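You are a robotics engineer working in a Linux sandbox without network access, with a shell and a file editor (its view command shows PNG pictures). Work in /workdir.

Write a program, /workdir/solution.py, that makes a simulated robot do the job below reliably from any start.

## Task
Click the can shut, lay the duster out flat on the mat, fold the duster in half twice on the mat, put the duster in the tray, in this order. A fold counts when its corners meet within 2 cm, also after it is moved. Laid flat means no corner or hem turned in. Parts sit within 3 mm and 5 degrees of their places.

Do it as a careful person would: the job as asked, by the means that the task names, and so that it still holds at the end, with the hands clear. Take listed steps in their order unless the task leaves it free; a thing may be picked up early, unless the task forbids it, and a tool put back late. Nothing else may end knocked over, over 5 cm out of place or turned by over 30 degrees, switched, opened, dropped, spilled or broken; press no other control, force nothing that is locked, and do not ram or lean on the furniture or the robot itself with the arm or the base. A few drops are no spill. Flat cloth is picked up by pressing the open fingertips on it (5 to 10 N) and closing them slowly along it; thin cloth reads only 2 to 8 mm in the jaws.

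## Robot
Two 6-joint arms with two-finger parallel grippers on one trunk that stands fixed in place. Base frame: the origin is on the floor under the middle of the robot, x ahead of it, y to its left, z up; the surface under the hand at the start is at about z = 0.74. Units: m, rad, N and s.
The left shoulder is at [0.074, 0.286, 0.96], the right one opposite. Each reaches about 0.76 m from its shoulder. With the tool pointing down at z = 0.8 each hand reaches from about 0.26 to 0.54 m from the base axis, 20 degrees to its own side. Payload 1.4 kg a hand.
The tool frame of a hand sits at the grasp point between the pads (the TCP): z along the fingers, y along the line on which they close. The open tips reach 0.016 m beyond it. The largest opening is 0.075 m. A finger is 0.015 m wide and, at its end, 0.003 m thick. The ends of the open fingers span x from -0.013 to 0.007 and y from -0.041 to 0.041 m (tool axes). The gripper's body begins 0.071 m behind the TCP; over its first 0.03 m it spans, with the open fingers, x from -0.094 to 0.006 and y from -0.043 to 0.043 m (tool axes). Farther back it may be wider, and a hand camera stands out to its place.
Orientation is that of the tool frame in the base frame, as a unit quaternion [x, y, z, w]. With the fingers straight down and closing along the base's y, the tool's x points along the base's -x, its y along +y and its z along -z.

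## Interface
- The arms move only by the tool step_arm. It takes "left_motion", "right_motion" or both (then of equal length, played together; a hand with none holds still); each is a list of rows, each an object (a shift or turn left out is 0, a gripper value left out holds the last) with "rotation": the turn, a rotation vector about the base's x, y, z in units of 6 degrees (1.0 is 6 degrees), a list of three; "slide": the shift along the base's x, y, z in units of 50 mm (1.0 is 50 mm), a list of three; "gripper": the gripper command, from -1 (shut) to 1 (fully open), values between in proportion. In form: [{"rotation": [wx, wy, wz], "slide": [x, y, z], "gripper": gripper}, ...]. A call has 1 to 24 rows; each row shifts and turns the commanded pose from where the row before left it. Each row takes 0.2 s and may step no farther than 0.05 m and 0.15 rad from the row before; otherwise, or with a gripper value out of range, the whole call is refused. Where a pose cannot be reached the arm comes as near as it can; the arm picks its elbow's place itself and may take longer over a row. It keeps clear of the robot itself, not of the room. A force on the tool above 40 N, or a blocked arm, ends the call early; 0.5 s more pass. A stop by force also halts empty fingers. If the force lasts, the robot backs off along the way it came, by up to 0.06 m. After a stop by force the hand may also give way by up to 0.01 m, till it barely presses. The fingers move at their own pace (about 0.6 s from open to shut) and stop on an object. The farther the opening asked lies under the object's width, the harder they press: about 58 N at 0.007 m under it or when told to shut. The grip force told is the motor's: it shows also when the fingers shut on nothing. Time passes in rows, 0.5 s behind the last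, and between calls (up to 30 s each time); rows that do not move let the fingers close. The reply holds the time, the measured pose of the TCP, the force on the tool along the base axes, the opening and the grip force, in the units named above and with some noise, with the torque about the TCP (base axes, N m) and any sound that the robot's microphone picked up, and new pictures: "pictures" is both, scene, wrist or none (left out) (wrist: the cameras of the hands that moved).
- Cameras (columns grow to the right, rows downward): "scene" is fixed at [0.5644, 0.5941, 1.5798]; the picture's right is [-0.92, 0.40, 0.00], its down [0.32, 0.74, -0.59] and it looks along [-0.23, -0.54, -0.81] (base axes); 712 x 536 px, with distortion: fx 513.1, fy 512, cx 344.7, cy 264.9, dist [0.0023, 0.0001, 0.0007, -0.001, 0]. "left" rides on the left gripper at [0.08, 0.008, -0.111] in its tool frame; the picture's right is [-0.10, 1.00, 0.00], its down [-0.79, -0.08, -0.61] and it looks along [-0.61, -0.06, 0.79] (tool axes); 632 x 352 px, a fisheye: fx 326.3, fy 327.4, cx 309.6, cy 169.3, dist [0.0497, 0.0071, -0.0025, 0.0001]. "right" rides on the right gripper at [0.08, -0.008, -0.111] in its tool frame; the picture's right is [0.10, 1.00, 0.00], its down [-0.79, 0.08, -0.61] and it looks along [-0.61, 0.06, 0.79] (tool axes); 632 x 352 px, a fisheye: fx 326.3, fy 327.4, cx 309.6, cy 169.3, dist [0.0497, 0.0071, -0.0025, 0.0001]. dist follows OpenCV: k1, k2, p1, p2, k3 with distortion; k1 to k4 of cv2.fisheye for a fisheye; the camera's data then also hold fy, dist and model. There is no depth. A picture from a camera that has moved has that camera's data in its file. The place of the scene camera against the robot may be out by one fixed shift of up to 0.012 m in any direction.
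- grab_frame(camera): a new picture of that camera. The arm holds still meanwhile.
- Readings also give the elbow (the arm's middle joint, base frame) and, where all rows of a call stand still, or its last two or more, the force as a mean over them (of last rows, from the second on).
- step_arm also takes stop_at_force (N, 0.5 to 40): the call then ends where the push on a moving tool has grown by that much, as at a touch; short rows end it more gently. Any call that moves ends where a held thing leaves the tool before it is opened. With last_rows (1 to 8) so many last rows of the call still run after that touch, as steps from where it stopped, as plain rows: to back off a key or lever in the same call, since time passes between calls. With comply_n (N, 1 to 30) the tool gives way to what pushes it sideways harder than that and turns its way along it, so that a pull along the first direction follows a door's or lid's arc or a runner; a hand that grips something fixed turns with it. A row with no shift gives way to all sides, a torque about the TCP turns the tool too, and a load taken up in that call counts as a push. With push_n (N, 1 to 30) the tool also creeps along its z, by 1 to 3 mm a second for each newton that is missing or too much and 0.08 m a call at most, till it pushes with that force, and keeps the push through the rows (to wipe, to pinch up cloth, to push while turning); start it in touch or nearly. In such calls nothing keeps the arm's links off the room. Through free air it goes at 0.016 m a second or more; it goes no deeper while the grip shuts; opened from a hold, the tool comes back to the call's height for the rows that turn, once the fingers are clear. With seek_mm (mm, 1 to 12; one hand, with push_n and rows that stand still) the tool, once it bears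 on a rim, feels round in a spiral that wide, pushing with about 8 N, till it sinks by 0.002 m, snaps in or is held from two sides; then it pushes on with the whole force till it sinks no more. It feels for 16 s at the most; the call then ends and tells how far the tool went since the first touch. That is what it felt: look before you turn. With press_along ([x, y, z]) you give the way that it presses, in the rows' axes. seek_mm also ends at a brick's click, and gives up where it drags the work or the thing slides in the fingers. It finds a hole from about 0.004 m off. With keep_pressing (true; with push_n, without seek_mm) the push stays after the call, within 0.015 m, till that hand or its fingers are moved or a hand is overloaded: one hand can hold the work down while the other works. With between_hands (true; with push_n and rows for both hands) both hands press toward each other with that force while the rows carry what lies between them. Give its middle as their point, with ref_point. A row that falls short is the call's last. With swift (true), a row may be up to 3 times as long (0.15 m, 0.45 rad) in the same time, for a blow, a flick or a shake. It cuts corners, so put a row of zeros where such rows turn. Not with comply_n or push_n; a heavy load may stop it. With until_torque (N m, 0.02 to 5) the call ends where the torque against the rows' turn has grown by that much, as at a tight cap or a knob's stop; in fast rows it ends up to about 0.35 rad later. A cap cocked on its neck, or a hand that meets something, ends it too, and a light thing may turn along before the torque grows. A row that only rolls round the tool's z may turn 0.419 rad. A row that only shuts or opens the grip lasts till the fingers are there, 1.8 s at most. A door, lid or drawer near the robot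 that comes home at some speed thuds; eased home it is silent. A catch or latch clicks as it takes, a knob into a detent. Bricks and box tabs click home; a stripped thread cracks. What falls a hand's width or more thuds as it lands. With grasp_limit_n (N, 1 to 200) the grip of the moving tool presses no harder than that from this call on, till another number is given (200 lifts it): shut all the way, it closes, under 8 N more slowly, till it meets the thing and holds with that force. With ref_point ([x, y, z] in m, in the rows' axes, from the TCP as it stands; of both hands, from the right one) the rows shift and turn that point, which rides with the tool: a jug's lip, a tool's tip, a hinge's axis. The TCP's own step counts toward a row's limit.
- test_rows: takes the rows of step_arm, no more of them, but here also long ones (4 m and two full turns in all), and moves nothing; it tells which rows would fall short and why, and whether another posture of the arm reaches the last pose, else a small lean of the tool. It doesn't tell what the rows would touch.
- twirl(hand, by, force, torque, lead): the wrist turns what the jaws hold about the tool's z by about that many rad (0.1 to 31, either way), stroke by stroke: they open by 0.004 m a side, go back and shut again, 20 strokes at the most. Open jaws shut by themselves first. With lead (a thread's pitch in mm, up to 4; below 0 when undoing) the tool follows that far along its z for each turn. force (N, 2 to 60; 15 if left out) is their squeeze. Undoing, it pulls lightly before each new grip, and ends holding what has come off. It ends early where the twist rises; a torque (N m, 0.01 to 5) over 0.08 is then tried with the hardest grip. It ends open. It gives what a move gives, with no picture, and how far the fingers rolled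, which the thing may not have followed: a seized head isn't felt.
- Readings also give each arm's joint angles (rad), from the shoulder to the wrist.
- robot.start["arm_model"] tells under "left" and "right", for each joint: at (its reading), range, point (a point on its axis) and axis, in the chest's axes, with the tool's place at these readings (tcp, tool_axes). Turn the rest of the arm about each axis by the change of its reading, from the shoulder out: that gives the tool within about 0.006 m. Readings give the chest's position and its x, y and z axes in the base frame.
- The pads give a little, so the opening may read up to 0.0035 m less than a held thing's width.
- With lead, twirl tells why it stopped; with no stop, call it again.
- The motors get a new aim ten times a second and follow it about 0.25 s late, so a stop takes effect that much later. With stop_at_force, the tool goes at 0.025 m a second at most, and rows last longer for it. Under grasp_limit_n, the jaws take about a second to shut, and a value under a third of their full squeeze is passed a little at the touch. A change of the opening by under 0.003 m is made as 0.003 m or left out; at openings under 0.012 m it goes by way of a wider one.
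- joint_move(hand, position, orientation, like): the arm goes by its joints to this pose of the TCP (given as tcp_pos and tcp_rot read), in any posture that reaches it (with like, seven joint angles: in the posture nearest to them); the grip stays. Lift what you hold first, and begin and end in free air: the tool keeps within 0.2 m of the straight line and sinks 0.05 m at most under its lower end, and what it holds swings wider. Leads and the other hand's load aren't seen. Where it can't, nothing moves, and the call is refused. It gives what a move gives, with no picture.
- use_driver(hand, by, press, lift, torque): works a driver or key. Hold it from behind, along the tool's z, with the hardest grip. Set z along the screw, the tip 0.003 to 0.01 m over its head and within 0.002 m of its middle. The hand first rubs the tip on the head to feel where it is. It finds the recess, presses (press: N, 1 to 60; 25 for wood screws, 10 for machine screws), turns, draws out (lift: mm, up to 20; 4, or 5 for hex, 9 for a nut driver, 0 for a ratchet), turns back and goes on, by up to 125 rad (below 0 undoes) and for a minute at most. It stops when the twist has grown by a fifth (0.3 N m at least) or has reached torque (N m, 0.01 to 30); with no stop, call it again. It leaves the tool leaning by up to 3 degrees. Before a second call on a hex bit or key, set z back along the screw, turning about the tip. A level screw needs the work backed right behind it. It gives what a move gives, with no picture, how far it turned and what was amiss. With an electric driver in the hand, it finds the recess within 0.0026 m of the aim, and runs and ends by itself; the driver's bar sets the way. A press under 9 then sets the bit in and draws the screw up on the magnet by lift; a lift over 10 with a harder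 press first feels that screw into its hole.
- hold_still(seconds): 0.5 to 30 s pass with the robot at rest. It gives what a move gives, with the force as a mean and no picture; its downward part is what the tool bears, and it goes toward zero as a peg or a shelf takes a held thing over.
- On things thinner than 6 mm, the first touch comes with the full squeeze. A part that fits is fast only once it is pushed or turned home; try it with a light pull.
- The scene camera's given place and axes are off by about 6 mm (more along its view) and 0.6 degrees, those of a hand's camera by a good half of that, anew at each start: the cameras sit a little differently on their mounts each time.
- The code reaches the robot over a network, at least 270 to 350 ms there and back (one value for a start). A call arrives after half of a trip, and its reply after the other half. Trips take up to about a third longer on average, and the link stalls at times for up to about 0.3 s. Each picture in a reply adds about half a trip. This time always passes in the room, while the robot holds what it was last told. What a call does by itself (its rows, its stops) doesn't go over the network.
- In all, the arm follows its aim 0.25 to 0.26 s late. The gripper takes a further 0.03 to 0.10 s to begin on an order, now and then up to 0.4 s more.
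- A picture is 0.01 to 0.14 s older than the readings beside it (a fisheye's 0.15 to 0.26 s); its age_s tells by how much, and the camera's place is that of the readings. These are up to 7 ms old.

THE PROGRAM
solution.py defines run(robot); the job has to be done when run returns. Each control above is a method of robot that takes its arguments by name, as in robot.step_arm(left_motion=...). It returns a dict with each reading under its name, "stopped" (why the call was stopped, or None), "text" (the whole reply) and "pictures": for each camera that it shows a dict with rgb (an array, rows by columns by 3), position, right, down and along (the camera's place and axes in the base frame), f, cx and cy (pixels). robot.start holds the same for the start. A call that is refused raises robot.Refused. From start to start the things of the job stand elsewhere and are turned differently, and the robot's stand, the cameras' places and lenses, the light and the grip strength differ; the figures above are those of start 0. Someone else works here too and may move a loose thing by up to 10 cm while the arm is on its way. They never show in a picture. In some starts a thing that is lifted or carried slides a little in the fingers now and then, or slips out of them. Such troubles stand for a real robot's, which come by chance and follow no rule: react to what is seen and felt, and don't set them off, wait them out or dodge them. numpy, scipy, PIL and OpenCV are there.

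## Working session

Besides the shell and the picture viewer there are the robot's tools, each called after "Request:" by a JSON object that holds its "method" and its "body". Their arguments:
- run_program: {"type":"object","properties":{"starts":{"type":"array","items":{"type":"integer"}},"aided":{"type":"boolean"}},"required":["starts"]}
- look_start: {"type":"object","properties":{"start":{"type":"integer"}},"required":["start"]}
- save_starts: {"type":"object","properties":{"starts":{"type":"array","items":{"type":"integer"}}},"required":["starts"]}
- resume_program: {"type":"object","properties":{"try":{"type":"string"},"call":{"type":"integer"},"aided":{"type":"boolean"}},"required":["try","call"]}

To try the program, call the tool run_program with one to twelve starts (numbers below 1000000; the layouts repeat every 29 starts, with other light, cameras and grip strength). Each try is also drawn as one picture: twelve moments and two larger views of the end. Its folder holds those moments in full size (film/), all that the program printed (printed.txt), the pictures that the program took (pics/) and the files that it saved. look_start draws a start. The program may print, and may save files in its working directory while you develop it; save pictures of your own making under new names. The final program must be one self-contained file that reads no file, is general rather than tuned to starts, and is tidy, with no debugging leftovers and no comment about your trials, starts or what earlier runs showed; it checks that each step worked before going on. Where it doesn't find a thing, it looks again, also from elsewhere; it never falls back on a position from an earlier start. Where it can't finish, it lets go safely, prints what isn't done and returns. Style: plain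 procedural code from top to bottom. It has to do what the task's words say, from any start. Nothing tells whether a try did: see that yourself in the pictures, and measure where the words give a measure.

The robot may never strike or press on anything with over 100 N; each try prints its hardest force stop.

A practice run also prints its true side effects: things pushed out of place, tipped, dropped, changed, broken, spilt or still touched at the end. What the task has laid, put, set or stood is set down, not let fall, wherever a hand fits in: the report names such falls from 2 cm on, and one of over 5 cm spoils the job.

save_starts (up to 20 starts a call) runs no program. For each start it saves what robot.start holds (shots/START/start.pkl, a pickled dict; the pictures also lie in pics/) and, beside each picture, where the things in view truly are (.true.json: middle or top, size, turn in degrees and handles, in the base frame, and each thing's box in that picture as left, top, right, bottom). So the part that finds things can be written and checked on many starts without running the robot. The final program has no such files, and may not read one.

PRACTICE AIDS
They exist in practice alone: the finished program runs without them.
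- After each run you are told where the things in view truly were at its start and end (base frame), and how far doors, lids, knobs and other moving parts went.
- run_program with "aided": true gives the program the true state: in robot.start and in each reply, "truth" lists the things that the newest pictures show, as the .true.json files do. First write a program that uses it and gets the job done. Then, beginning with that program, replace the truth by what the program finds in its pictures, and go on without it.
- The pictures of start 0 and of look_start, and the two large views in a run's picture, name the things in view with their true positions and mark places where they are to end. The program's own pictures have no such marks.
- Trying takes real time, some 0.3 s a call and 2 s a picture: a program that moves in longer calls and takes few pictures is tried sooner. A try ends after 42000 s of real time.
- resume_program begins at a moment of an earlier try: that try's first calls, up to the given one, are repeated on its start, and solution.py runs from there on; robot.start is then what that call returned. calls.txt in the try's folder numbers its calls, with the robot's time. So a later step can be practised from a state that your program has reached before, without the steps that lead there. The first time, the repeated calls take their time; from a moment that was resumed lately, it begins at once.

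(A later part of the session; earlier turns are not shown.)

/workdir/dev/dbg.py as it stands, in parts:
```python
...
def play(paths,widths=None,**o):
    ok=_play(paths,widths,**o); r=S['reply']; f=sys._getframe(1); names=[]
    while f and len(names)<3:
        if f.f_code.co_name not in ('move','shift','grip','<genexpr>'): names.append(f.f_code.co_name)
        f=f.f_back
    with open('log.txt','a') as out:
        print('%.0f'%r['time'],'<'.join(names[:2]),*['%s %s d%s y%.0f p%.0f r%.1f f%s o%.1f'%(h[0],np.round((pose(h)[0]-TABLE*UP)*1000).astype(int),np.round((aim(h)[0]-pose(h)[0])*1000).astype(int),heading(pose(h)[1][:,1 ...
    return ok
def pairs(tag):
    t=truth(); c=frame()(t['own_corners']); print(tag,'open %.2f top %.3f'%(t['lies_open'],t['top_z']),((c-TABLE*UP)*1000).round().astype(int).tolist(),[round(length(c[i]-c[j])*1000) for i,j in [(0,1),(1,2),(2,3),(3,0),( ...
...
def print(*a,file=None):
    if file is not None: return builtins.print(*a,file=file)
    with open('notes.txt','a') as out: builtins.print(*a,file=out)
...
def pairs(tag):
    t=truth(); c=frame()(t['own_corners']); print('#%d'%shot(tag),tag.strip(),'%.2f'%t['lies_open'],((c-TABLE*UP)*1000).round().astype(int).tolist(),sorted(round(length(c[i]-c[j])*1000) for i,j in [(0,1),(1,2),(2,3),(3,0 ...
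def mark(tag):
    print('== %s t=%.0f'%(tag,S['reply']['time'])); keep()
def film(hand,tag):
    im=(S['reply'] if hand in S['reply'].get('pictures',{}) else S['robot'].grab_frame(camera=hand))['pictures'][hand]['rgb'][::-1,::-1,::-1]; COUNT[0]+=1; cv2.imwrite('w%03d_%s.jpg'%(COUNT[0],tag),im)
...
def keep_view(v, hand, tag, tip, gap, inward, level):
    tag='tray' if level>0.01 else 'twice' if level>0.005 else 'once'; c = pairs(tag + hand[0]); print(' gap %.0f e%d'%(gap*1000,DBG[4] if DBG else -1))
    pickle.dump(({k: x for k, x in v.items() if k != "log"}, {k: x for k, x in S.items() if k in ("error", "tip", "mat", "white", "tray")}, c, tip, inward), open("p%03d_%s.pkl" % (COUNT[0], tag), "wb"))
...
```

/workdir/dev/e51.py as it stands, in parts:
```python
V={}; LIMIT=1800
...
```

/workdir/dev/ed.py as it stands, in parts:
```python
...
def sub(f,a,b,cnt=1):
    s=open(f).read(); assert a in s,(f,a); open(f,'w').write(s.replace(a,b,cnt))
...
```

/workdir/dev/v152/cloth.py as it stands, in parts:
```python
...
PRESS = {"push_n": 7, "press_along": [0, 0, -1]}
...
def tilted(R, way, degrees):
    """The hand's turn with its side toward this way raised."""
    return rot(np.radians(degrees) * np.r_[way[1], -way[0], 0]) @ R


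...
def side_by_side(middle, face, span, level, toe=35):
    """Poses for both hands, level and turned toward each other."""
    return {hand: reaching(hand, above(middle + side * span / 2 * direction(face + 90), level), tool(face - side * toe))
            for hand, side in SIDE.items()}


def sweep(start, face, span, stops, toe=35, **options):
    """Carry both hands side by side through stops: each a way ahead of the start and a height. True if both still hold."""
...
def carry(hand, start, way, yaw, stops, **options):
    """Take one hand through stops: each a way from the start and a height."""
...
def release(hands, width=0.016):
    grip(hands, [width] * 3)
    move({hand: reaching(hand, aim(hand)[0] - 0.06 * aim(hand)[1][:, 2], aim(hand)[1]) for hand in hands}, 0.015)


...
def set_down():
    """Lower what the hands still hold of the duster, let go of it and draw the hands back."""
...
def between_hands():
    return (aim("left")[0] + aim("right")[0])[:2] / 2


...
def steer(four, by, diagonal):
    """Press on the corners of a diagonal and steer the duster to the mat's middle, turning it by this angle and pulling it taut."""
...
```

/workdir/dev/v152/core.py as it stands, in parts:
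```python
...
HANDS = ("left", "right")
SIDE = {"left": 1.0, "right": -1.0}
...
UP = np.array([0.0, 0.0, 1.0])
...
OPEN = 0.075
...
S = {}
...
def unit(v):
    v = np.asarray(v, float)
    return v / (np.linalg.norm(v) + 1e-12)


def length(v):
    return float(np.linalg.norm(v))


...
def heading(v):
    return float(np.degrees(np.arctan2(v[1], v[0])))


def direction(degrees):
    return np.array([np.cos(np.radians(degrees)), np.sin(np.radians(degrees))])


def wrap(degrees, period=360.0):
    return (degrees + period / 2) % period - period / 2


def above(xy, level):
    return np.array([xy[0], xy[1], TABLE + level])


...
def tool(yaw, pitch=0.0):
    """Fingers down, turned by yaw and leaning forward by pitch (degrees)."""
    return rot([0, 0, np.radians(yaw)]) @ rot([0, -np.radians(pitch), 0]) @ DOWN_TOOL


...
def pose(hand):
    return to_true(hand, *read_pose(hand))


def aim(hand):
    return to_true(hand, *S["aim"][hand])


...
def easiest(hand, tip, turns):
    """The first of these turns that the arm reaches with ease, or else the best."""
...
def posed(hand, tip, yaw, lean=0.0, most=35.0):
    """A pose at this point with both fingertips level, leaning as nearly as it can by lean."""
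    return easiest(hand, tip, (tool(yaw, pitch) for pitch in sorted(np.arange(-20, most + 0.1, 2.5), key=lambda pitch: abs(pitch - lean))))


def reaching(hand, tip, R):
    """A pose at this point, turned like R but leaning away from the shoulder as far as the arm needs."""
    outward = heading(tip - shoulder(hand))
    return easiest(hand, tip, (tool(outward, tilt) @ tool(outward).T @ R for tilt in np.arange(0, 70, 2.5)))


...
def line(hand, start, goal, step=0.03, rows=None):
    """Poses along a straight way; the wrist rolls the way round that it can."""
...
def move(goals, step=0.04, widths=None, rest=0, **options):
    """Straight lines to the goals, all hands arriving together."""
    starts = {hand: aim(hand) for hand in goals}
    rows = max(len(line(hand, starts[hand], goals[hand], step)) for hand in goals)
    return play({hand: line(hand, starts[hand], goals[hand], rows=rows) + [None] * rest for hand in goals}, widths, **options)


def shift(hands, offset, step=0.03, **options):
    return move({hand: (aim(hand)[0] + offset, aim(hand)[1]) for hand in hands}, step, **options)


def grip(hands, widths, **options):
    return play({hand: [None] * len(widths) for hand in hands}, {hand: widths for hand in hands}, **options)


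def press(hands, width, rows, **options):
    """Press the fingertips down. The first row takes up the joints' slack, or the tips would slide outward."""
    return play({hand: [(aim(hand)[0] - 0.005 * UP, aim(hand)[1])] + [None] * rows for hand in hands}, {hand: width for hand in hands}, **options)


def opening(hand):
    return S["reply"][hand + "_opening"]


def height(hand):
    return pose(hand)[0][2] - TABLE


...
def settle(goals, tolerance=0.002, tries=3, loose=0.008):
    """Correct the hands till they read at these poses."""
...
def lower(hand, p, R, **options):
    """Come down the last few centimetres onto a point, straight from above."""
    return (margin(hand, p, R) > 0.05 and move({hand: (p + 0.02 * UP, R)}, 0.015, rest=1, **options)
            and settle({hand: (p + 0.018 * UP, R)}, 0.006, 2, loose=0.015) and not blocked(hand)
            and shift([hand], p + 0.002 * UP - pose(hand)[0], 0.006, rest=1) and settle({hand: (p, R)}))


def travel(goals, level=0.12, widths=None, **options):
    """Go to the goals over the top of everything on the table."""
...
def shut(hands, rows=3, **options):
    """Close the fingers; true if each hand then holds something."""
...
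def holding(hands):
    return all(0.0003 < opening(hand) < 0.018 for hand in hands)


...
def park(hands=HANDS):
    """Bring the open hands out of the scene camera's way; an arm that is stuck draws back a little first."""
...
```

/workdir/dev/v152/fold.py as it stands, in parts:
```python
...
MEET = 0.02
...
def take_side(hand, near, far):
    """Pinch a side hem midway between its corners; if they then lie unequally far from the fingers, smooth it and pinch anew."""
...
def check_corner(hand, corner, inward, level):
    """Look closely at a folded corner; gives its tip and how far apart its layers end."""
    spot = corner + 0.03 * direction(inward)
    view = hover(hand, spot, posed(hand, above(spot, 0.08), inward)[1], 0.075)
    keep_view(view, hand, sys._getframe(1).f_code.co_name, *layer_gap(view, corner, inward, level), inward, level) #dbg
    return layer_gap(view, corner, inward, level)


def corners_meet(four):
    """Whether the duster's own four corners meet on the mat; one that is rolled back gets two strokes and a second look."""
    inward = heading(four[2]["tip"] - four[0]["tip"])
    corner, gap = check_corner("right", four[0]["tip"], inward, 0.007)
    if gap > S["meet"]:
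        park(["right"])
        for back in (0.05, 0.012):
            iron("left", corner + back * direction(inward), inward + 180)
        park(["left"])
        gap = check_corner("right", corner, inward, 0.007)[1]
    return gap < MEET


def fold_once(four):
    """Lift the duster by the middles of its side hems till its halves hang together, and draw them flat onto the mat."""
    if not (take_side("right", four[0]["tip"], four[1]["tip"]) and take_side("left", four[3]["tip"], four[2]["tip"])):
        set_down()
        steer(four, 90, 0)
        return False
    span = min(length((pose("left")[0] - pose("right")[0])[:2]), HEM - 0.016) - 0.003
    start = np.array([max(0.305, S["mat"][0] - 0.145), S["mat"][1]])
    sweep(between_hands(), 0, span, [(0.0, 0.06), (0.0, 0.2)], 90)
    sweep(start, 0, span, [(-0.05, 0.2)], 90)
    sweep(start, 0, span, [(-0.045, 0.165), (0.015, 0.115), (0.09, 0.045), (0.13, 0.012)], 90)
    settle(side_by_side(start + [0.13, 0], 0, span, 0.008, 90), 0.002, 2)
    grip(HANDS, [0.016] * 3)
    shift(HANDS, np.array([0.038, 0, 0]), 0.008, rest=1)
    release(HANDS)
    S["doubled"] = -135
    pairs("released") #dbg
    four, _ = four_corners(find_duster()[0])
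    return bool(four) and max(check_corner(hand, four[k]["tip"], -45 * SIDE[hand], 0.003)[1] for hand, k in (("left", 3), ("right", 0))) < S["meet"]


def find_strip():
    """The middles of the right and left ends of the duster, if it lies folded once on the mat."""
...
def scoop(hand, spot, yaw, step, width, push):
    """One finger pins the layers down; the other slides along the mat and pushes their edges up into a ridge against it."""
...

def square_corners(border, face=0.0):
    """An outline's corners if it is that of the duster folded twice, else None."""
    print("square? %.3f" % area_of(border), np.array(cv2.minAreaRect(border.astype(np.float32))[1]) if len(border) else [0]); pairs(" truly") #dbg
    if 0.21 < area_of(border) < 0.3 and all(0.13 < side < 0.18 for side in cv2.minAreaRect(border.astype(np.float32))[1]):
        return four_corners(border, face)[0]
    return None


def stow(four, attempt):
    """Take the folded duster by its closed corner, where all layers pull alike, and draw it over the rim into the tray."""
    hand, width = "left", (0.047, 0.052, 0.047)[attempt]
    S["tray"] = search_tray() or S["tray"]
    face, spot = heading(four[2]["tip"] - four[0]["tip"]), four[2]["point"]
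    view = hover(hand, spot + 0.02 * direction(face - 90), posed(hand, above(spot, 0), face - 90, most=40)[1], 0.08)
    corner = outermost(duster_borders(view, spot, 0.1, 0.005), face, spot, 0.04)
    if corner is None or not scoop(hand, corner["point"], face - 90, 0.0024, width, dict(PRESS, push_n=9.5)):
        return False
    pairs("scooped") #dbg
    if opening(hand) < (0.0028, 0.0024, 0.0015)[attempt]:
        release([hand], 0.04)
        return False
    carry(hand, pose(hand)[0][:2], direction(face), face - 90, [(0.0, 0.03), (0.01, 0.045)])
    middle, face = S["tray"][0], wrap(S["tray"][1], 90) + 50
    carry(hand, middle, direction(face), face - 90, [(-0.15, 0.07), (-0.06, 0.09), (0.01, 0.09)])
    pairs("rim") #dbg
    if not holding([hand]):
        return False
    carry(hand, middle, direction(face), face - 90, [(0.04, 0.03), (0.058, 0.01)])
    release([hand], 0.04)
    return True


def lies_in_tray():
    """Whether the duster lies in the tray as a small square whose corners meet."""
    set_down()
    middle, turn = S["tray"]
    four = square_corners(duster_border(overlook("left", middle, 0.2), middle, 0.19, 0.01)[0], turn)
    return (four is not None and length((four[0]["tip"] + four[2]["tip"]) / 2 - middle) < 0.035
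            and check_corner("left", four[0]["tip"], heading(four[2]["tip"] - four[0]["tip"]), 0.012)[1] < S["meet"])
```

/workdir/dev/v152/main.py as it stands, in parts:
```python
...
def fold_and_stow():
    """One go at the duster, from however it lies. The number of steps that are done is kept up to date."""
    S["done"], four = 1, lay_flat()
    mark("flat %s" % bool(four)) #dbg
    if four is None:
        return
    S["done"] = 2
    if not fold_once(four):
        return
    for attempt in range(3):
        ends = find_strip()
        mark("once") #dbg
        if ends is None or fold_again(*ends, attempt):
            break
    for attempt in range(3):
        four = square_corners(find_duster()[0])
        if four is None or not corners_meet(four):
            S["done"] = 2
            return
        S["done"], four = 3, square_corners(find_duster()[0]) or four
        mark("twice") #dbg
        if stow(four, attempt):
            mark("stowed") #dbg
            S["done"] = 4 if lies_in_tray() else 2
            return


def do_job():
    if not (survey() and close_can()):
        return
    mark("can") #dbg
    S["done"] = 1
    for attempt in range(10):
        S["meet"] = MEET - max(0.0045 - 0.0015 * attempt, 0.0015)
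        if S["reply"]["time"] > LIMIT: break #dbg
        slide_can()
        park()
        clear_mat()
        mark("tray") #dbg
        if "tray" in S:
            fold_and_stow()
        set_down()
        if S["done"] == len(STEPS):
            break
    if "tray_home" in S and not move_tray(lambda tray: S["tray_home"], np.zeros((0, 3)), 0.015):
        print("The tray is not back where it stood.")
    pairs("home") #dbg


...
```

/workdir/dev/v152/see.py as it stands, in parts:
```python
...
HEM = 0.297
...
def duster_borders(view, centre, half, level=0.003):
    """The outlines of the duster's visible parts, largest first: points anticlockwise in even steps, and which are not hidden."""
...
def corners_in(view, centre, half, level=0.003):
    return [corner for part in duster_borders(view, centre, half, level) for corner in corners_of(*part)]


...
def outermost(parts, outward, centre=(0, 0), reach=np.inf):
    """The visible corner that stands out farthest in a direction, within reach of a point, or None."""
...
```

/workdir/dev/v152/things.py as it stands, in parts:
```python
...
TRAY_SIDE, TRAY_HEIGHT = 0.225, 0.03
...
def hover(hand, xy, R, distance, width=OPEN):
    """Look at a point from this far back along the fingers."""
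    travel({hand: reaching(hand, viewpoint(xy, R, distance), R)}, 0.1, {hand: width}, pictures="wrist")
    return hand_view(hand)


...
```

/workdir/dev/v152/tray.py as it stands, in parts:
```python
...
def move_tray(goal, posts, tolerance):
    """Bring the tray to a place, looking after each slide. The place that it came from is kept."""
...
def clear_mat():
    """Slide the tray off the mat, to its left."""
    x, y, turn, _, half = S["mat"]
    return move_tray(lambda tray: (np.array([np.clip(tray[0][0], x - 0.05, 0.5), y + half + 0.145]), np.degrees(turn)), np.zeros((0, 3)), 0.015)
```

```bash
cd /workdir/dev; cat ed.py; cat rel.py; cat n.sh; cat > x.py <<'E'
exec(open('ed.py').read())
s=open('fold.py').read()
a=s.index("def fold_once"); b=s.index("def square_corners")
s=s[:a]+'''def lay_strip(start, span, level):
    """Let the doubled duster hang from both hands and draw it flat away from the robot, the left hand ending at this height."""
    sweep(start, 0, span, [(-0.05, 0.2)], 90)
    sweep(start, 0, span, [(-0.045, 0.165), (0.015, 0.115), (0.09, 0.05), (0.125, level + 0.008)], 90)
    goals = side_by_side(start + [0.13, 0], 0, span - level / 4, 0.008, 90)
    goals["left"] = above(goals["left"][0], level), goals["left"][1]
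    move(goals, 0.012, rest=3)
    settle(goals, 0.002, 2)


def fold_once(four):
    """Lift the duster by the middles of its side hems and lay it doubled on the mat; then shift its left end onto the tray's rim."""
    if not (take_side("right", four[0]["tip"], four[1]["tip"]) and take_side("left", four[3]["tip"], four[2]["tip"])):
        set_down()
        steer(four, 90, 0)
        return None
    span = min(length((pose("left")[0] - pose("right")[0])[:2]), HEM - 0.016) - 0.003
    on_rim = S["tray"][0] + [-0.078, 0.028 - TRAY_SIDE / 2 - span / 2]
    sweep(between_hands(), 0, span, [(0.0, 0.06), (0.0, 0.2)], 90)
    lay_strip(np.array([on_rim[0], S["mat"][1]]), span, 0.008)
    pairs("onmat") #dbg
    sweep(between_hands(), 0, span, [(-0.02, 0.06), (-0.09, 0.2)], 90)
    lay_strip(on_rim, span, TRAY_HEIGHT)
    grip(HANDS, [0.016] * 3)
    move({hand: reaching(hand, aim(hand)[0] + [0.038, 0, 0], aim(hand)[1]) for hand in HANDS}, 0.008, rest=1)
    release(HANDS)
    park()
    S["doubled"] = -135
    pairs("released") #dbg
    gaps = [check_corner(hand, on_rim + [0.005, SIDE[hand] * span / 2], -45 * SIDE[hand], level)[1]
            for hand, level in (("left", 0.027), ("right", 0.003))]
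    park()
    return on_rim + [0.075, 0] if max(gaps) < S["meet"] else None


def find_end(spot, inward, level):
    """Look at an end of the folded duster from above; gives its right and left corners, seen from outside."""
    view = hover("left", spot - [0.035, 0], posed("left", above(spot, 0.1), 0)[1], 0.13, OPEN)
    ends = []
    for side in (-1, 1):
        near = spot + side * HEM / 4 * direction(inward + 90)
        tips = [c["tip"] for c in corners_in(view, spot, 0.14, level) if abs(wrap(c["inward"] - inward + 45 * side)) < 30
                and 55 < c["angle"] < 125 and max(c["hems"]) > 0.02 and length(c["tip"] - near) < 0.035]
        ends.append(min(tips, key=lambda tip: tip @ direction(inward - 45 * side), default=near))
        print(" end", len(tips), ends[-1], ends[-1] - near) #dbg
    film("left", "end") #dbg
    return ends


def take_faces(hand, spot, way):
    """Lean over the tray, pass one finger under the hem that stands over its rim and shut on both layers."""
    p, R = easiest(hand, above(spot, TRAY_HEIGHT + 0.002), (tilted(tool(heading(way) + 90), way, lean) for lean in (50, 47, 44, 41)))
    back = np.r_[-0.022 * way, 0]
    travel({hand: (p + back + 0.025 * UP, R)}, 0.1, {hand: 0.048})
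    move({hand: (p + back + 0.003 * UP, R)}, 0.01, rest=1)
    settle({hand: (p + back, R)}, 0.003)
    shift([hand], -back, 0.008, rest=1)
    settle({hand: (p, R)})
    film(hand, "astride") #dbg
    if shut([hand], 4) and opening(hand) > 0.0015:
        print(" faces o %.1f" % (opening(hand) * 1000)) #dbg
        return True
    print(" faces MISS o %.1f" % (opening(hand) * 1000)) #dbg
    release([hand], 0.048)
    return False


def fold_again(middle):
    """Take the strip's left end by its faces, carry it over and lay it on the right end."""
    hand = "left"
    b, a = find_end(middle - [0, 0.142], 90, 0.004)
    for bite in (0.015, 0.018, 0.021):
        d, c = find_end(middle + [0, 0.142], -90, 0.027)
        inward = direction(heading(c - d) - 90)
        if take_faces(hand, d + 0.045 * unit(c - d) + bite * inward, inward):
            break
    else:
        return False
    start, way = pose(hand)[0][:2], unit(a - d)
    far, upright = (d + a - 2 * start) @ way + 0.005, tool(2 * heading(way) + 180 - heading(c - d))
    path = [aim(hand)]
    for ahead, level, lean in ((0.01, 0.055, 40), (0.05, 0.075, 25), (0.11, 0.075, 10), (far - 0.06, 0.055, -8), (far - 0.015, 0.025, -8)):
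        path += line(hand, path[-1], reaching(hand, above(start + ahead * way, level), tilted(upright, way, lean)), 0.018)
    play({hand: path + [None] * 2})
    settle({hand: (above(start + far * way, 0.012), aim(hand)[1])}, 0.002, 2)
    film(hand, "coming"); pairs("coming") #dbg
    carried = holding([hand])
    grip([hand], [0.02, 0.03, 0.03, 0.03])
    shift([hand], np.r_[0.02 * way, 0.0], 0.01)
    shift([hand], 0.05 * UP)
    return carried


'''+s[b:]
a=s.index("def stow"); b=s.index("def lies_in_tray")
s=s[:a]+'''def scoop(hand, spot, yaw, width):
    """One finger pins the layers down; the other slides along the mat and pushes their edge up into a ridge against it."""
    way, push = direction(yaw - 90), dict(PRESS, push_n=9.5)
    middle = spot + (width / 2 - 0.006) * way
    upright = posed(hand, above(middle, 0), yaw, most=40)[1]

    def astride(gap):
        return tilted(upright, way, np.degrees(0.0024 / max(gap + 0.003, 0.025)) + 1.1)

    travel({hand: (above(middle - 0.006 * way, 0.046), astride(width))}, 0.06, {hand: width})
    if not (lower(hand, above(middle, 0.011), astride(width)) and press([hand], width, 7, **push)):
        return False
    film(hand, "r%.1f" % np.degrees(pose(hand)[1][2, 1])); trace = ["slid %.0f" % (length(middle - pose(hand)[0][:2]) * 1000)] #dbg
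    middle = pose(hand)[0][:2]
    for gap in np.linspace(width, 0, 6)[1:]:
        ahead = middle + (width - max(gap, 0.006)) / 2 * way - pose(hand)[0][:2]
        goal = aim(hand)[0] + np.r_[ahead, 0], astride(gap) @ pose(hand)[1].T @ aim(hand)[1]
        if not play({hand: line(hand, aim(hand), goal, rows=2)}, {hand: [gap + width / 10, gap]}, **push):
            grip([hand], [opening(hand)] * 4, **push)
            trace.append("STOP") #dbg
    shut([hand], 1)
    print(" scoop", *trace, "o %.1f" % (opening(hand) * 1000)); film(hand, "o%.1f" % (opening(hand) * 1000)) #dbg
    return holding([hand])


def stow(four, attempt):
    """Take the folded duster by its closed corner, where all layers pull alike, and draw it along its diagonal into the tray."""
    hand, width = "left", (0.047, 0.052, 0.047)[attempt]
    face, spot = heading(four[2]["tip"] - four[0]["tip"]), four[2]["point"]
    if not move_tray(lambda tray: (spot + 0.2 * direction(face), face - 37), np.zeros((0, 3)), 0.02):
        return False
    view = hover(hand, spot + 0.02 * direction(face - 90), posed(hand, above(spot, 0), face - 90, most=40)[1], 0.08)
    corner = outermost(duster_borders(view, spot, 0.1, 0.005), face, spot, 0.04)
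    if corner is None or not scoop(hand, corner["point"], face - 90, width):
        return False
    pairs("scooped") #dbg
    if opening(hand) < (0.0028, 0.0024, 0.0015)[attempt]:
        release([hand], 0.04)
        return False
    start, goal = pose(hand)[0][:2], S["tray"][0] + 0.07 * direction(wrap(S["tray"][1], 90) + 45)
    far, way, high = length(goal - start), unit(goal - start), V.get("high", 0.06)
    carry(hand, start, way, face - 90, [(0.0, 0.03), (0.01, 0.05), (0.09, high), (far - 0.065, high)])
    pairs("rim") #dbg
    if not holding([hand]):
        return False
    carry(hand, start, way, face - 90, [(far - 0.025, 0.04), (far, 0.01)])
    release([hand], 0.04)
    return True


'''+s[b:]
s=s.replace('inward)[1], 0.075)\n    keep_view','inward)[1], 0.072 + level)\n    keep_view')
open('fold.py','w').write(s)
sub('main.py','''    if not fold_once(four):
        return
    for attempt in range(3):
        ends = find_strip()
        mark("once") #dbg
        if ends is None or fold_again(*ends, attempt):
            break
''','''    strip = fold_once(four)
    mark("once") #dbg
    if strip is None or not fold_again(strip):
        return
''')
sub('main.py','S["meet"] = MEET - max(0.0045 - 0.0015 * attempt, 0.0015)','S["meet"] = 0.0185')
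sub('fold.py','return gap < MEET','return gap < MEET + 0.002')
sub('tray.py','np.clip(tray[0][0], x - 0.05, 0.5), y + half + 0.145]), np.degrees(turn)), np.zeros((0, 3)), 0.015)','0.385, y + half + 0.142]), np.degrees(turn)), np.zeros((0, 3)), 0.012)')
sub('dbg.py',"tag='tray' if level>0.01","tag='once' if level>0.02 else 'tray' if level>0.01")
E
python3 x.py; ./m.sh e51.py
```

```text
import re
def sub(f,a,b,cnt=1):
    s=open(f).read(); assert a in s,(f,a); open(f,'w').write(s.replace(a,b,cnt))
def _find(s,name):
    m=re.search(r'^def %s\(.*?(?=\n\n\n(?:def |# ---)|\n*\Z)'%name,s,re.S|re.M); assert m,name; return m
def put(f,name,text):
    s=open(f).read(); m=_find(s,name); open(f,'w').write(s[:m.start()]+text.strip('\n')+s[m.end():])
def cut(f,name):
    s=open(f).read(); m=_find(s,name); open(f,'w').write(s[:m.start()-3]+s[m.end():]); return m.group(0)
def after(f,name,text):
    s=open(f).read(); m=_find(s,name); open(f,'w').write(s[:m.end()]+'\n\n\n'+text.strip('\n')+s[m.end():])
import sys,glob,re,numpy as np
# rel.py RUN [starts]: corner offsets per stage, compact; order LR UR UL LL
for r in ['/workdir/runs/%s_start%s'%(sys.argv[1],s) for s in sys.argv[2:]] or sorted(glob.glob('/workdir/runs/%s_*'%sys.argv[1]),key=lambda r:int(r.split('start')[1])):
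    out=[]
    for l in open(r+'/notes.txt'):
        m=re.match(r'#(\d+) (\w+) ([\d.]+) (\[\[.*\]\])',l); l=l.rstrip()
        if m and m.group(2) not in ('truly','lifted','coming','released'):
            c=np.array(eval(m.group(4))); f=lambda v:'%d,%d,%d'%tuple(v); t=m.group(2)
            if t=='oncer': out.append('R '+f(c[1]-c[0]))
            elif t=='hang': out.append('h%d,%d,%d'%tuple(c[1:,2]-c[0,2]))
            elif t=='oncel': out.append('L '+f(c[2]-c[3]))
            else:
                d=c[:,None]-c[None]; out.append('%s %d/%d'%(t[:5],np.linalg.norm(d[...,:2],axis=2).max(),np.linalg.norm(d,axis=2).max())+(' ('+' '.join(f(v) for v in c[1:]-c[0])+')' if t not in ('scooped','raised','rim','down','home') else ''))
        elif l.startswith(' gap'): out[-1]+=re.sub(r' \(.*\)| e0$','',l).replace('gap ','g')
        elif l.startswith(' scoop'): out.append('o'+l.split()[-1])
        elif l.startswith(' middle'): out.append('m%s%s/%s'%(l.split()[1],l.split()[3],l.split()[5]))
        elif l.startswith(' ridge'): out.append(re.sub(' +',' ',l[7:].replace('surplus ','s').replace('got ','@').replace('in ','i')).replace('[ ','['))
        elif l.startswith(' behind') and float(l.split()[1])>0.3: out.append('BEHIND')
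        elif l.startswith('== flat'): out.append('\n  '+l[3:].replace('True ',''))
        elif re.match('strip|square',l): out.append(l[:2]+str([round(float(x)*1000) for x in re.search(r'\[(.*?)\]',l).group(1).split()]).replace(' ',''))
        elif re.match(r'Not|The |{',l): out.append(l[:90] if l[0]=='{' else l[:15])
    print('---',r.split('start')[1],'|'.join(out))
#!/bin/bash
# n.sh RUN include-regex [starts]
r=$1; p=$2; shift; shift
for d in $( [ $# -gt 0 ] && for s in "$@"; do echo /workdir/runs/${r}_start$s; done || ls -dv /workdir/runs/${r}_*); do echo "--- ${d##*start}"; grep -E "$p" $d/notes.txt | sed -e 's/array//g; s/np.float64//g; s/, / /g; s/  */ /g; s/\[ /[/g; s/[()]//g' | tr '\n' '|'; echo; done
dups ['play', 'fold_once', 'report', 'pairs']
shadow cloth in layer_gap
undefined run {'refusal'}
```

```bash
cd /workdir/dev; cat can.py; head -c 3500 ../runs/152_start1004/notes.txt
```

```text
# ---------------------------------------------------------------- the can

def stance(hand, places, width, posts, leans=(0, -5, 5, -10, 10, -15, 15, 20)):
    """The turn at each of these places, and one lean for all, that is easy to reach and clear of the posts."""
    def best_turn(p, lean):
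        outward = heading(p - shoulder(hand))
        return min((abs(off) / 90 + 30 * max(0, 0.2 - margin(hand, p, tool(outward + off, lean)))
                    + 150 * max(0, 0.025 - clearance(hand_points(p, tool(outward + off, lean), width), posts)), outward + off)
                   for off in range(-90, 91, 15))

    options = {lean: [best_turn(p, lean) for p in places] for lean in leans}
    lean = min(leans, key=lambda lean: abs(lean) / 20 + sum(cost for cost, _ in options[lean]))
    return [tool(yaw, lean) for _, yaw in options[lean]], lean


def upside_down(view, lid, level):
    """Whether a lid shows the dark inside of its far wall."""
    away = heading(lid - camera_pose(view)[0][:2])
    arcs = [[above(lid + radius * direction(away + a), level) for a in range(-60, 61, 5)] for radius in np.arange(0.016, 0.0286, 0.001)]
    shade = sample(view["log"], project(view, arcs).reshape(len(arcs), -1, 2))[..., 1].mean(1)
    return min(shade[0], shade[-1]) - shade.min() > 0.3


def take_lid(hand, lid, level, can):
    """Grip the lid, which lies at this height; gives the hand's lean, or None."""
    places, posts = [above(lid, level + 0.002), above(can, 0.032)], np.zeros((0, 3))
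    for distance, reach in ((0.12, 0.13), (0.04, 0.025)):
        (R, _), lean = stance(hand, places, OPEN, posts)
        travel({hand: (places[0] - distance * R[:, 2], R)}, 0.1, {hand: OPEN}, pictures="wrist")
        view = hand_view(hand)
        lid, score = find_disc(view, LID, lid, reach, level + LID["height"])
        if score < 0.35:
            return None
        places[0] = above(lid, level + 0.002)
        if level == 0:
            posts = clutter(view, lid, 0.12)
    S["upside_down"] = upside_down(view, lid, level + LID["height"])
    spot = places[0] + 0.004 * R[:, 0] * [1, 1, 0]
    if lower(hand, spot, R):
        S["lid_level"] = height(hand) - level
        grip([hand], [0], grasp_limit_n=24)
    return lean if 0.05 < opening(hand) < 0.064 else None


def roomiest(hand, places, level, lean, posts):
    """The pose with this lean, at one of these places, that is freest of the posts and of the arm's limits."""
    def room(choice):
        reach = margin(hand, *choice) / 6
        return reach if reach < 0.01 else min(reach, clearance(hand_points(*choice, OPEN), posts))

    return max(((above(xy, level), tool(yaw, lean)) for xy in places for yaw in range(-105, 166, 15)), key=room)


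def turn_lid_over(hand, can, lean, posts):
    """Rest the lid on the can, take it anew leaning far back, and set it down on its edge leaning forward, so that it tips over."""
    others = posts[np.linalg.norm(posts[:, :2] - can, axis=1) > 0.075]
    places = [(x, S["mat"][1] - y) for x in (0.28, 0.32, 0.36, 0.4) for y in np.arange(0.22, 0.5, 0.03)]
    for (p, R), width in ((roomiest(hand, [can], 0.04, lean, others), OPEN), (roomiest(hand, [can], 0.045, -54, others), 0),
                          (roomiest(hand, places, 0.028, 60, np.vstack([posts, ring(can, 0.03, 0.04)])), OPEN)):
        if not (travel({hand: (p + 0.04 * UP, R)}) and lower(hand, p, R)):
            return
        grip([hand], [width] * 2, grasp_limit_n=24)
        film(hand, "over") #dbg


def seat_lid(hand, can, lean):
    """Carry the lid to the can and feel it down over the rim; gives the can's place, or None."""
    aside, level, width = 0.075, 0.085, 6
    for _ in range(6):
        (R,), _ = stance(hand, [above(can, 0.032)], 0.06, np.zeros((0, 3)), [lean])
        side = R[:, 1] * np.sign(R[:, 1] @ (S["lid_from"][0] - above(can, 0.04)))
        travel({hand: (above(can, 0.04) + aside * side - (level - 0.04) * R[:, 2] - 0.015 * R[:, 0], R)}, 0.085, pictures="wrist")
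        view, tip = hand_view(hand), pose(hand)[0][:2]
        lid, rim = find_disc(view, LID, tip, 0.02, height(hand) + LID["height"] - S["lid_level"])
        if rim < 0.3 or opening(hand) < 0.05:
            return None
        seen, rim = find_disc(view, CAN, can, 0.13)
        print("can", seen, rim, lid - tip) #dbg
        ready = rim > 0.35 and length(seen - can) < 0.025 and aside > 0
        can, aside, level = (seen, 0.075, 0.085) if rim > 0.35 else (can, 0.075 - aside, 0.18)
        if ready:
            spot = tip + find_disc(view, CAN, can, 0.01)[0] - lid
            if not travel({hand: (above(spot, 0.056), R)}, 0.085) and opening(hand) < 0.05:
                return None
            settle({hand: (above(spot, 0.047), R)}, 0.0015, 4)
            grip([hand], [0] * 8, push_n=8, seek_mm=width, press_along=[0, 0, -1])
            show("seek", [hand]) #dbg
            if length(pose(hand)[0][:2] - spot) > 0.012:
                return None
            if height(hand) - S["lid_level"] < 0.035 or width > 8:
                return can
            width += 2
    return None


def put_lid_down(hand):
    """Set a lid that is still in the hand back on the table, and open the hand."""
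    if 0.045 < opening(hand) < 0.07:
        travel({hand: (S["lid_from"][0] + 0.02 * UP, S["lid_from"][1])}, 0.085)
        shift([hand], -0.025 * UP, 0.005, stop_at_force=5)
    grip([hand], [OPEN] * 2, grasp_limit_n=200)


def clicked():
    return "snap" in S["heard"] or "click" in S["heard"]


def press_lid(hand, can):
    """Press on the lid with the fingertips, unless wax shows beside it; gives where it lies, or None."""
    R = aim(hand)[1]
    move({hand: (above(can, 0.04) - 0.045 * R[:, 2], R)}, 0.02, rest=2, pictures="wrist")
    view, S["lid_top"] = hand_view(hand), 0.048
    lid, score = find_disc(view, LID, can, 0.025, 0.045)
    if score < 0.35:
        return None
    askew = colour(overhead(view, can, 0.019, CAN["height"], 0.001)[1], "wax").mean() > 0.08
    print("askew %.2f" % colour(overhead(view, can, 0.019, CAN["height"], 0.001)[1], "wax").mean(), lid - can) #dbg
    for off in (0.004, -0.006):
        if clicked() or askew:
            break
        spot = lid + off * R[:2, 0]
        move({hand: (above(spot, 0.065), R)}, 0.02, {hand: 0.02}, rest=2)
        settle({hand: (above(spot, 0.056), R)})
        press([hand], 0.02, 7, push_n=12, press_along=[0, 0, -1])
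        for force in (21, 30):
            if not (clicked() or S["reply"]["stopped"]):
                grip([hand], [0.02] * 8, push_n=force, press_along=[0, 0, -1])
        S["lid_top"] = height(hand)
        show("press", [hand]) #dbg
        move({hand: (above(aim(hand)[0], 0.09), R)}, 0.012, rest=1)
        travel({hand: aim(hand)}, 0.05)
    return lid


def close_can():
    """Put the lid on and press till it clicks. A can whose wax no longer shows has the lid lying loose on it."""
    hand, level = "right", 0.0
    for _ in range(12):
        if level == 0:
            park()
            can = search(CAN, hand)
            if can is None and "can" in S:
                can, level = S["can"], 0.036
            if can is None:
                continue
            lid, posts = can if level else search(LID, hand, beside=can), clutter(look(), can, 0.4)
            if lid is None:
                continue
        lean = take_lid(hand, lid, level, can)
        S["lid_from"], S["heard"], S["can"], level = pose(hand), "", can, 0.0
        if lean is not None and S["upside_down"]:
            turn_lid_over(hand, can, lean, posts)
        can = None if lean is None or S["upside_down"] else seat_lid(hand, can, lean)
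        if can is None:
            put_lid_down(hand)
            continue
        grip([hand], [OPEN] * 2, grasp_limit_n=200)
        S["can"], lid = can, press_lid(hand, can)
        if clicked():
            return True
        if lid is not None:
            level = S["lid_top"] - LID["height"]
    return False


def slide_can():
    """Slide the shut can a little to the right if it stands too close to the mat for the duster."""
    hand = "right"
    for _ in range(3):
        goal = np.array([S["can"][0], S["mat"][1] - S["mat"][4] - 0.048])
        if S["can"][1] < goal[1] + 0.01:
            break
        if take_lid(hand, S["can"], 0.031, goal) is not None:
            place = above(goal, height(hand)), pose(hand)[1]
            shift([hand], place[0] - pose(hand)[0], 0.008)
            settle({hand: place}, 0.004, 1)
            S["can"] = pose(hand)[0][:2]
        grip([hand], [OPEN] * 2, grasp_limit_n=200)
        shift([hand], 0.05 * UP, 0.02)
can [ 0.315 -0.087] 0.881135106086731 [0.004 0.004]
askew 0.00 [-0.007 -0.008]
can [ 0.313 -0.086] 0.8868898749351501 [0.002 0.002]
can [ 0.316 -0.081] 0.7850257158279419 [0.004 0.003]
Not done: click the can shut, lay the duster out flat, fold the duster in half twice, put the duster in the tray.
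```

```bash
cd /workdir/dev; cut -c1-170 ../runs/152_start1004/log.txt | sed -n 5,75p; wc -l ../runs/152_start1004/log.txt; ls ../runs/152_start1004/pics | grep png | tr '\n' ' '
```

```text
13 survey<do_job l [427 311 129] d[2 0 1] y-75 p10 r-0.7 f[-3  0 -1] o75.0 r [430 -90 128] d[-1  1  2] y75 p10 r0.2 f[-3 -1 -1] o75.0  
17 survey<do_job l [277 242 109] d[ 2 -1  1] y-5 p15 r-0.0 f[2 0 0] o75.0 r [278 -19 107] d[1 0 3] y5 p15 r-0.1 f[3 2 0] o75.0  
20 survey<do_job l [350 281 198] d[0 0 2] y-45 p25 r0.1 f[-3 -1 -1] o75.0 r [350 -58 198] d[-1 -1  2] y45 p25 r-0.1 f[ 0  0 -2] o75.0  
24 travel<park l [218 411 230] d[ 2 -1  0] y20 p-0 r-0.4 f[-2 -1 -2] o75.0 r [ 218 -410  227] d[2 0 3] y-20 p-1 r-0.3 f[-2  0 -2] o75.0  
26 look<look r [ 185 -448  229] d[1 0 1] y-34 p-0 r-0.3 f[-2  2 -1] o75.0  
29 look<look r [ 219 -411  228] d[1 1 2] y-20 p-1 r-0.3 f[-2  1 -2] o75.0  
31 look<look r [ 185 -448  229] d[1 0 1] y-34 p-0 r-0.4 f[-1  1 -1] o75.0  
34 look<look r [ 219 -410  228] d[1 0 2] y-20 p-1 r-0.3 f[-1  2 -1] o75.0  
36 look<look r [ 183 -449  229] d[3 1 1] y-35 p-0 r-0.4 f[-1  2 -2] o75.0  
38 look<look r [ 218 -412  228] d[2 2 2] y-20 p-1 r-0.3 f[ 0  0 -1] o75.0  
41 travel<take_lid r [ 344 -258  119] d[1 0 3] y9 p-0 r-0.1 f[-2  0  0] o75.0  
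44 travel<take_lid r [ 344 -259   40] d[1 0 2] y9 p-0 r0.1 f[0 0 2] o75.0  
46 lower<take_lid r [ 341 -260   21] d[1 0 1] y9 p-0 r0.1 f[-1  0  2] o75.0  
48 lower<take_lid r [ 343 -260    4] d[0 0 1] y9 p0 r0.1 f[0 1 2] o75.0  
49 settle<lower r [ 343 -259    3] d[-1 -1  0] y8 p0 r0.1 f[-1  1  1] o75.0  
50 settle<lower r [ 342 -260    2] d[-1 -1  0] y8 p-0 r-0.0 f[-1  1  2] o75.0  
53 take_lid<close_can r [ 342 -261    2] d[-1  0  0] y8 p-0 r-0.3 f[0 0 5] o57.5  
56 travel<seat_lid r [ 357 -201   84] d[0 0 0] y24 p-0 r-0.3 f[1 1 0] o18.9 STOP stopped in row 6 (right hand): the held thing left the tool; the commanded pose is now th
58 put_lid_down<close_can r [ 359 -201   84] d[0 0 0] y24 p-0 r-0.2 f[ 1 -1  1] o75.0  
61 travel<park l [217 410 230] d[3 0 0] y20 p-0 r-0.5 f[ 0  0 -1] o75.0 r [ 218 -409  230] d[ 2 -1  0] y-20 p-0 r-0.4 f[ 0  0 -2] o75.0  
63 look<look r [ 186 -446  230] d[ 0 -2  0] y-35 p-0 r-0.4 f[-1  2 -1] o75.0  
66 look<look r [ 219 -410  229] d[1 0 1] y-20 p-1 r-0.1 f[-2  1 -2] o75.0  
68 look<look r [ 185 -447  229] d[ 2 -1  1] y-35 p-1 r-0.2 f[-1  2 -1] o75.0  
70 look<look r [ 218 -411  228] d[2 1 2] y-20 p-1 r-0.0 f[ 0 -1 -2] o75.0  
73 look<look r [ 185 -447  229] d[ 1 -1  1] y-35 p-1 r-0.2 f[ 0  1 -1] o75.0  
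75 look<look r [ 219 -410  228] d[1 0 2] y-20 p-1 r0.1 f[-1  0  0] o75.0  
78 travel<take_lid r [ 329 -260  123] d[ 2 -2 -1] y8 p-0 r0.2 f[-3  0 -1] o75.0  
82 travel<take_lid r [ 329 -261   41] d[ 3 -1  1] y23 p-0 r0.4 f[0 0 1] o75.0  
83 lower<take_lid r [ 325 -262   22] d[ 4 -1  0] y23 p-0 r0.3 f[0 0 2] o75.0  
85 lower<take_lid r [ 329 -262    4] d[ 5 -1  1] y23 p-1 r0.4 f[-2 -1  1] o75.0  
87 settle<lower r [ 332 -262    2] d[ 2 -2  1] y23 p0 r-0.1 f[3 2 3] o75.0  
88 settle<lower r [ 331 -263    2] d[ 1 -2  1] y23 p0 r-0.2 f[2 1 2] o75.0  
89 settle<lower r [ 331 -263    2] d[-1 -1  1] y23 p0 r-0.1 f[2 0 1] o75.0  
91 take_lid<close_can r [ 327 -264    2] d[3 0 0] y23 p-0 r0.0 f[ 1 -1  0] o57.3  
94 travel<seat_lid r [ 371 -134   85] d[3 0 0] y40 p-0 r-0.2 f[-4 -3  0] o57.3  
97 travel<seat_lid r [308 -92  55] d[3 1 1] y40 p-1 r-0.4 f[0 0 1] o57.3  
99 settle<seat_lid r [311 -93  47] d[3 3 1] y40 p0 r0.3 f[-1  0  2] o57.3  
100 settle<seat_lid r [313 -90  48] d[1 1 0] y40 p0 r-0.0 f[-3 -3  1] o57.3  
101 settle<seat_lid r [311 -92  46] d[1 2 1] y40 p-0 r0.0 f[1 0 1] o57.3  
111 seat_lid<close_can r [306 -96  35] d[0 0 0] y40 p-1 r0.4 f[0 1 2] o57.3 STOP stopped in row 8 (right hand): it sank and bears again, or is held from two sides; the co
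113 close_can<do_job r [306 -96  35] d[0 0 0] y40 p-1 r0.4 f[0 0 0] o75.0  
115 press_lid<close_can r [316 -88  83] d[0 2 2] y40 p-1 r0.4 f[ 0  0 -1] o75.0  
117 press_lid<close_can r [ 303 -100   61] d[1 2 4] y40 p-2 r0.4 f[ 2  3 -1] o20.0  
118 settle<press_lid r [304 -96  58] d[2 2 2] y40 p-1 r0.3 f[0 1 1] o20.0  
119 settle<press_lid r [305 -98  55] d[2 2 3] y40 p-1 r0.4 f[-1  0  0] o20.0  
122 press<press_lid r [307 -96  50] d[  0   0 -24] y40 p-0 r0.5 f[-1 -1 13] o20.0  
124 press_lid<close_can r [307 -95  49] d[  0  -1 -42] y40 p-0 r0.6 f[-2  0 20] o20.0  
127 press_lid<close_can r [307 -95  48] d[  0  -1 -60] y40 p-0 r0.7 f[-2 -1 30] o20.0  
130 press_lid<close_can r [306 -97 104] d[0 1 0] y40 p-1 r0.7 f[ 0  1 -2] o20.0  
132 travel<press_lid r [305 -97 105] d[1 1 0] y40 p-1 r0.7 f[ 0  0 -1] o20.0  
133 press_lid<close_can r [312 -92  68] d[ 0  1 -3] y40 p-1 r0.9 f[ 0 -1  1] o20.0  
135 settle<press_lid r [311 -92  55] d[ 1  3 -1] y39 p-2 r-0.1 f[0 0 1] o20.0  
136 settle<press_lid r [311 -90  55] d[ 2  2 -1] y40 p-1 r0.4 f[ 2  1 -1] o20.0  
139 press<press_lid r [314 -87  51] d[  0  -1 -24] y40 p-0 r0.5 f[ 0  0 12] o20.0  
141 press_lid<close_can r [314 -87  50] d[  0  -1 -42] y40 p-0 r0.5 f[ 0  0 20] o20.0  
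144 press_lid<close_can r [313 -87  48] d[  0  -1 -60] y40 p-0 r0.4 f[-1 -1 29] o20.0  
147 press_lid<close_can r [312 -90 103] d[2 1 0] y40 p-1 r0.6 f[ 1  0 -2] o20.0  
148 travel<press_lid r [312 -90 103] d[2 2 0] y40 p-1 r0.6 f[ 0 -1 -2] o20.0  
151 travel<take_lid r [309 -95 161] d[-1  0 -3] y40 p0 r-0.1 f[ 1  0 -1] o75.0  
154 travel<take_lid r [305 -97  79] d[ 2  3 -1] y40 p-0 r-0.1 f[0 0 2] o75.0  
156 lower<take_lid r [302 -98  59] d[3 3 0] y40 p-0 r-0.2 f[0 0 1] o75.0  
158 lower<take_lid r [305 -95  40] d[3 3 0] y40 p-0 r-0.2 f[ 0 -1  1] o75.0  
159 settle<lower r [306 -94  39] d[ 1  3 -1] y40 p0 r0.1 f[ 0 -1  1] o75.0  
161 take_lid<close_can r [306 -95  38] d[2 3 0] y40 p0 r0.1 f[-1  0  2] o57.3  
163 travel<seat_lid r [ 373 -141   84] d[1 6 1] y40 p-0 r-0.3 f[-2 -1  0] o57.3  
166 travel<seat_lid r [309 -90  55] d[2 1 1] y40 p-0 r-0.6 f[ 0 -1  1] o57.3  
168 settle<seat_lid r [311 -89  48] d[2 2 0] y40 p-0 r0.3 f[0 0 1] o57.3  
169 settle<seat_lid r [310 -89  45] d[3 2 1] y40 p-0 r0.1 f[1 0 1] o57.3  
170 settle<seat_lid r [310 -89  45] d[4 3 3] y40 p-0 r-0.0 f[1 0 0] o57.3  
172 settle<seat_lid r [311 -88  47] d[4 3 3] y40 p-0 r-0.3 f[-1 -1 -1] o57.3  
191 seat_lid<close_can r [322 -83  33] d[ -7  -2 -16] y40 p1 r0.9 f[ 0  2 11] o57.3  
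284 ../runs/152_start1004/log.txt
000_left.png 000_right.png 000_scene.png 004_scene.png 006_left.png 006_right.png 007_left.png 007_right.png 009_left.png 009_right.png 010_left.png 010_right.png 015_scene.png 018_scene.png 021_scene.png 023_right.png 024_right.png 032_right.png 038_scene.png 041_scene.png 044_scene.png 046_right.png 047_right.png 056_right.png 066_right.png 088_right.png 089_right.png 095_right.png 110_scene.png 113_scene.png 116_scene.png 118_right.png 119_right.png 139_scene.png 141_right.png 142_right.png 143_right.png 144_right.png 146_scene.png 147_right.png 148_right.png 167_scene.png 169_right.png 170_right.png 171_right.png 172_right.png 173_scene.png 174_right.png 175_right.png 195_scene.png 197_right.png 198_right.png 199_right.png 200_right.png 201_scene.png 202_right.png 203_right.png 220_scene.png 222_right.png 223_right.png 224_right.png 225_right.png 226_scene.png 227_right.png 228_right.png 245_scene.png 247_right.png 248_right.png 249_right.png 250_right.png 251_scene.png 252_right.png 253_right.png 259_right.png 272_scene.png 274_right.png 275_right.png 276_right.png 277_right.png 278_scene.png 279_right.png 280_right.png 297_scene.png 299_right.png 300_right.png 301_right.png 302_right.png 303_scene.png 304_right.png 305_right.png 323_scene.png 325_right.png 326_right.png 327_right.png 328_right.png 329_scene.png 330_right.png 331_right.png 
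```

```bash
cd /workdir/dev; cut -c1-170 ../runs/152_start1004/log.txt | sed -n 76,125p | grep -v "look<\|settle<\|park"; cd ../runs/152_start1004/pics; python3 -c "
import cv2,numpy as np
a=[cv2.imread(f+'_right.png')[::-1,::-1][60:,110:530] for f in ['024','047','056','066','089','095','119','142','148']]
cv2.imwrite('/workdir/tmp/a.png',np.vstack([np.hstack(a[i:i+3]) for i in (0,3,6)]))"
```

```text
193 travel<put_lid_down r [ 313 -105   54] d[-8 10  0] y39 p-0 r-0.2 f[0 0 1] o57.3  
196 put_lid_down<close_can r [ 313 -104   41] d[0 0 0] y39 p-0 r-0.1 f[0 0 2] o57.3 STOP stopped in row 6 (right hand): the force on the tool changed by as much as was as
197 put_lid_down<close_can r [ 313 -104   41] d[0 0 0] y39 p-0 r-0.1 f[0 0 1] o75.0  
218 travel<take_lid r [ 275 -152  119] d[ 2 -2  3] y34 p-0 r0.2 f[-3 -1  0] o75.0  
222 travel<take_lid r [ 273 -154   41] d[2 1 1] y49 p-0 r0.4 f[ 0 -1  1] o75.0  
224 lower<take_lid r [ 269 -158   22] d[2 1 0] y49 p-0 r0.5 f[-1  0  1] o75.0  
226 lower<take_lid r [ 272 -156    3] d[1 0 1] y49 p-0 r0.4 f[ 0 -1  1] o75.0  
230 take_lid<close_can r [ 270 -157    1] d[3 3 3] y50 p-0 r0.3 f[2 1 1] o57.3  
236 travel<turn_lid_over r [320 -85  77] d[2 3 3] y-240 p0 r0.6 f[ 0 -2  1] o57.3  
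238 lower<turn_lid_over r [321 -84  57] d[2 1 3] y-240 p0 r0.4 f[0 0 0] o57.3  
240 lower<turn_lid_over r [323 -82  42] d[1 0 2] y-240 p0 r0.4 f[1 1 1] o57.3  
245 turn_lid_over<close_can r [320 -84  39] d[0 1 1] y-240 p-0 r0.4 f[ 0 -1  0] o75.0  
249 travel<turn_lid_over r [322 -84 118] d[0 0 0] y41 p-22 r0.2 f[-4 -4  0] o75.0  
250 put_lid_down<close_can r [321 -83 118] d[ 2 -1  0] y40 p-22 r0.1 f[-4 -3 -1] o75.0  
262 travel<hover r [ 301 -173  197] d[ 6 -1  3] y26 p-2 r1.2 f[-2 -1 -1] o75.0  
264 travel<hover r [ 421 -169  188] d[ 7 -2  5] y18 p3 r1.1 f[-5 -1 -1] o75.0  
268 travel<hover r [ 295 -333  198] d[5 1 2] y-9 p-2 r0.3 f[2 0 0] o75.0  
271 travel<hover r [364 -36 183] d[ 6 -3  2] y39 p8 r1.2 f[-3 -3 -1] o75.0  
274 travel<take_lid r [315 -83 153] d[7 1 5] y39 p-3 r1.0 f[3 2 1] o75.0  
277 travel<take_lid r [312 -82  74] d[5 1 4] y39 p-2 r1.1 f[0 0 2] o75.0  
279 lower<take_lid r [308 -83  53] d[5 2 5] y39 p-2 r1.1 f[1 0 2] o75.0  
282 lower<take_lid r [315 -80  42] d[3 1 3] y41 p1 r-0.6 f[0 0 1] o75.0  
286 take_lid<close_can r [313 -83  37] d[4 3 5] y40 p-0 r-0.7 f[2 2 0] o57.5  
293 travel<turn_lid_over r [316 -83  75] d[7 1 5] y-242 p-1 r1.5 f[0 0 0] o57.5  
294 lower<turn_lid_over r [316 -83  56] d[6 0 4] y-241 p-1 r1.3 f[0 0 1] o57.5  
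297 lower<turn_lid_over r [324 -83  44] d[5 0 3] y-240 p-0 r-0.4 f[-1  1  1] o57.5  
300 turn_lid_over<close_can r [323 -83  40] d[5 1 3] y-240 p-0 r0.0 f[0 0 1] o75.0  
304 travel<turn_lid_over r [322 -82 115] d[0 0 0] y35 p-22 r-0.3 f[-4 -3  0] o75.0  
306 put_lid_down<close_can r [321 -82 115] d[1 0 0] y35 p-22 r-0.2 f[-4 -2  0] o75.0  
```

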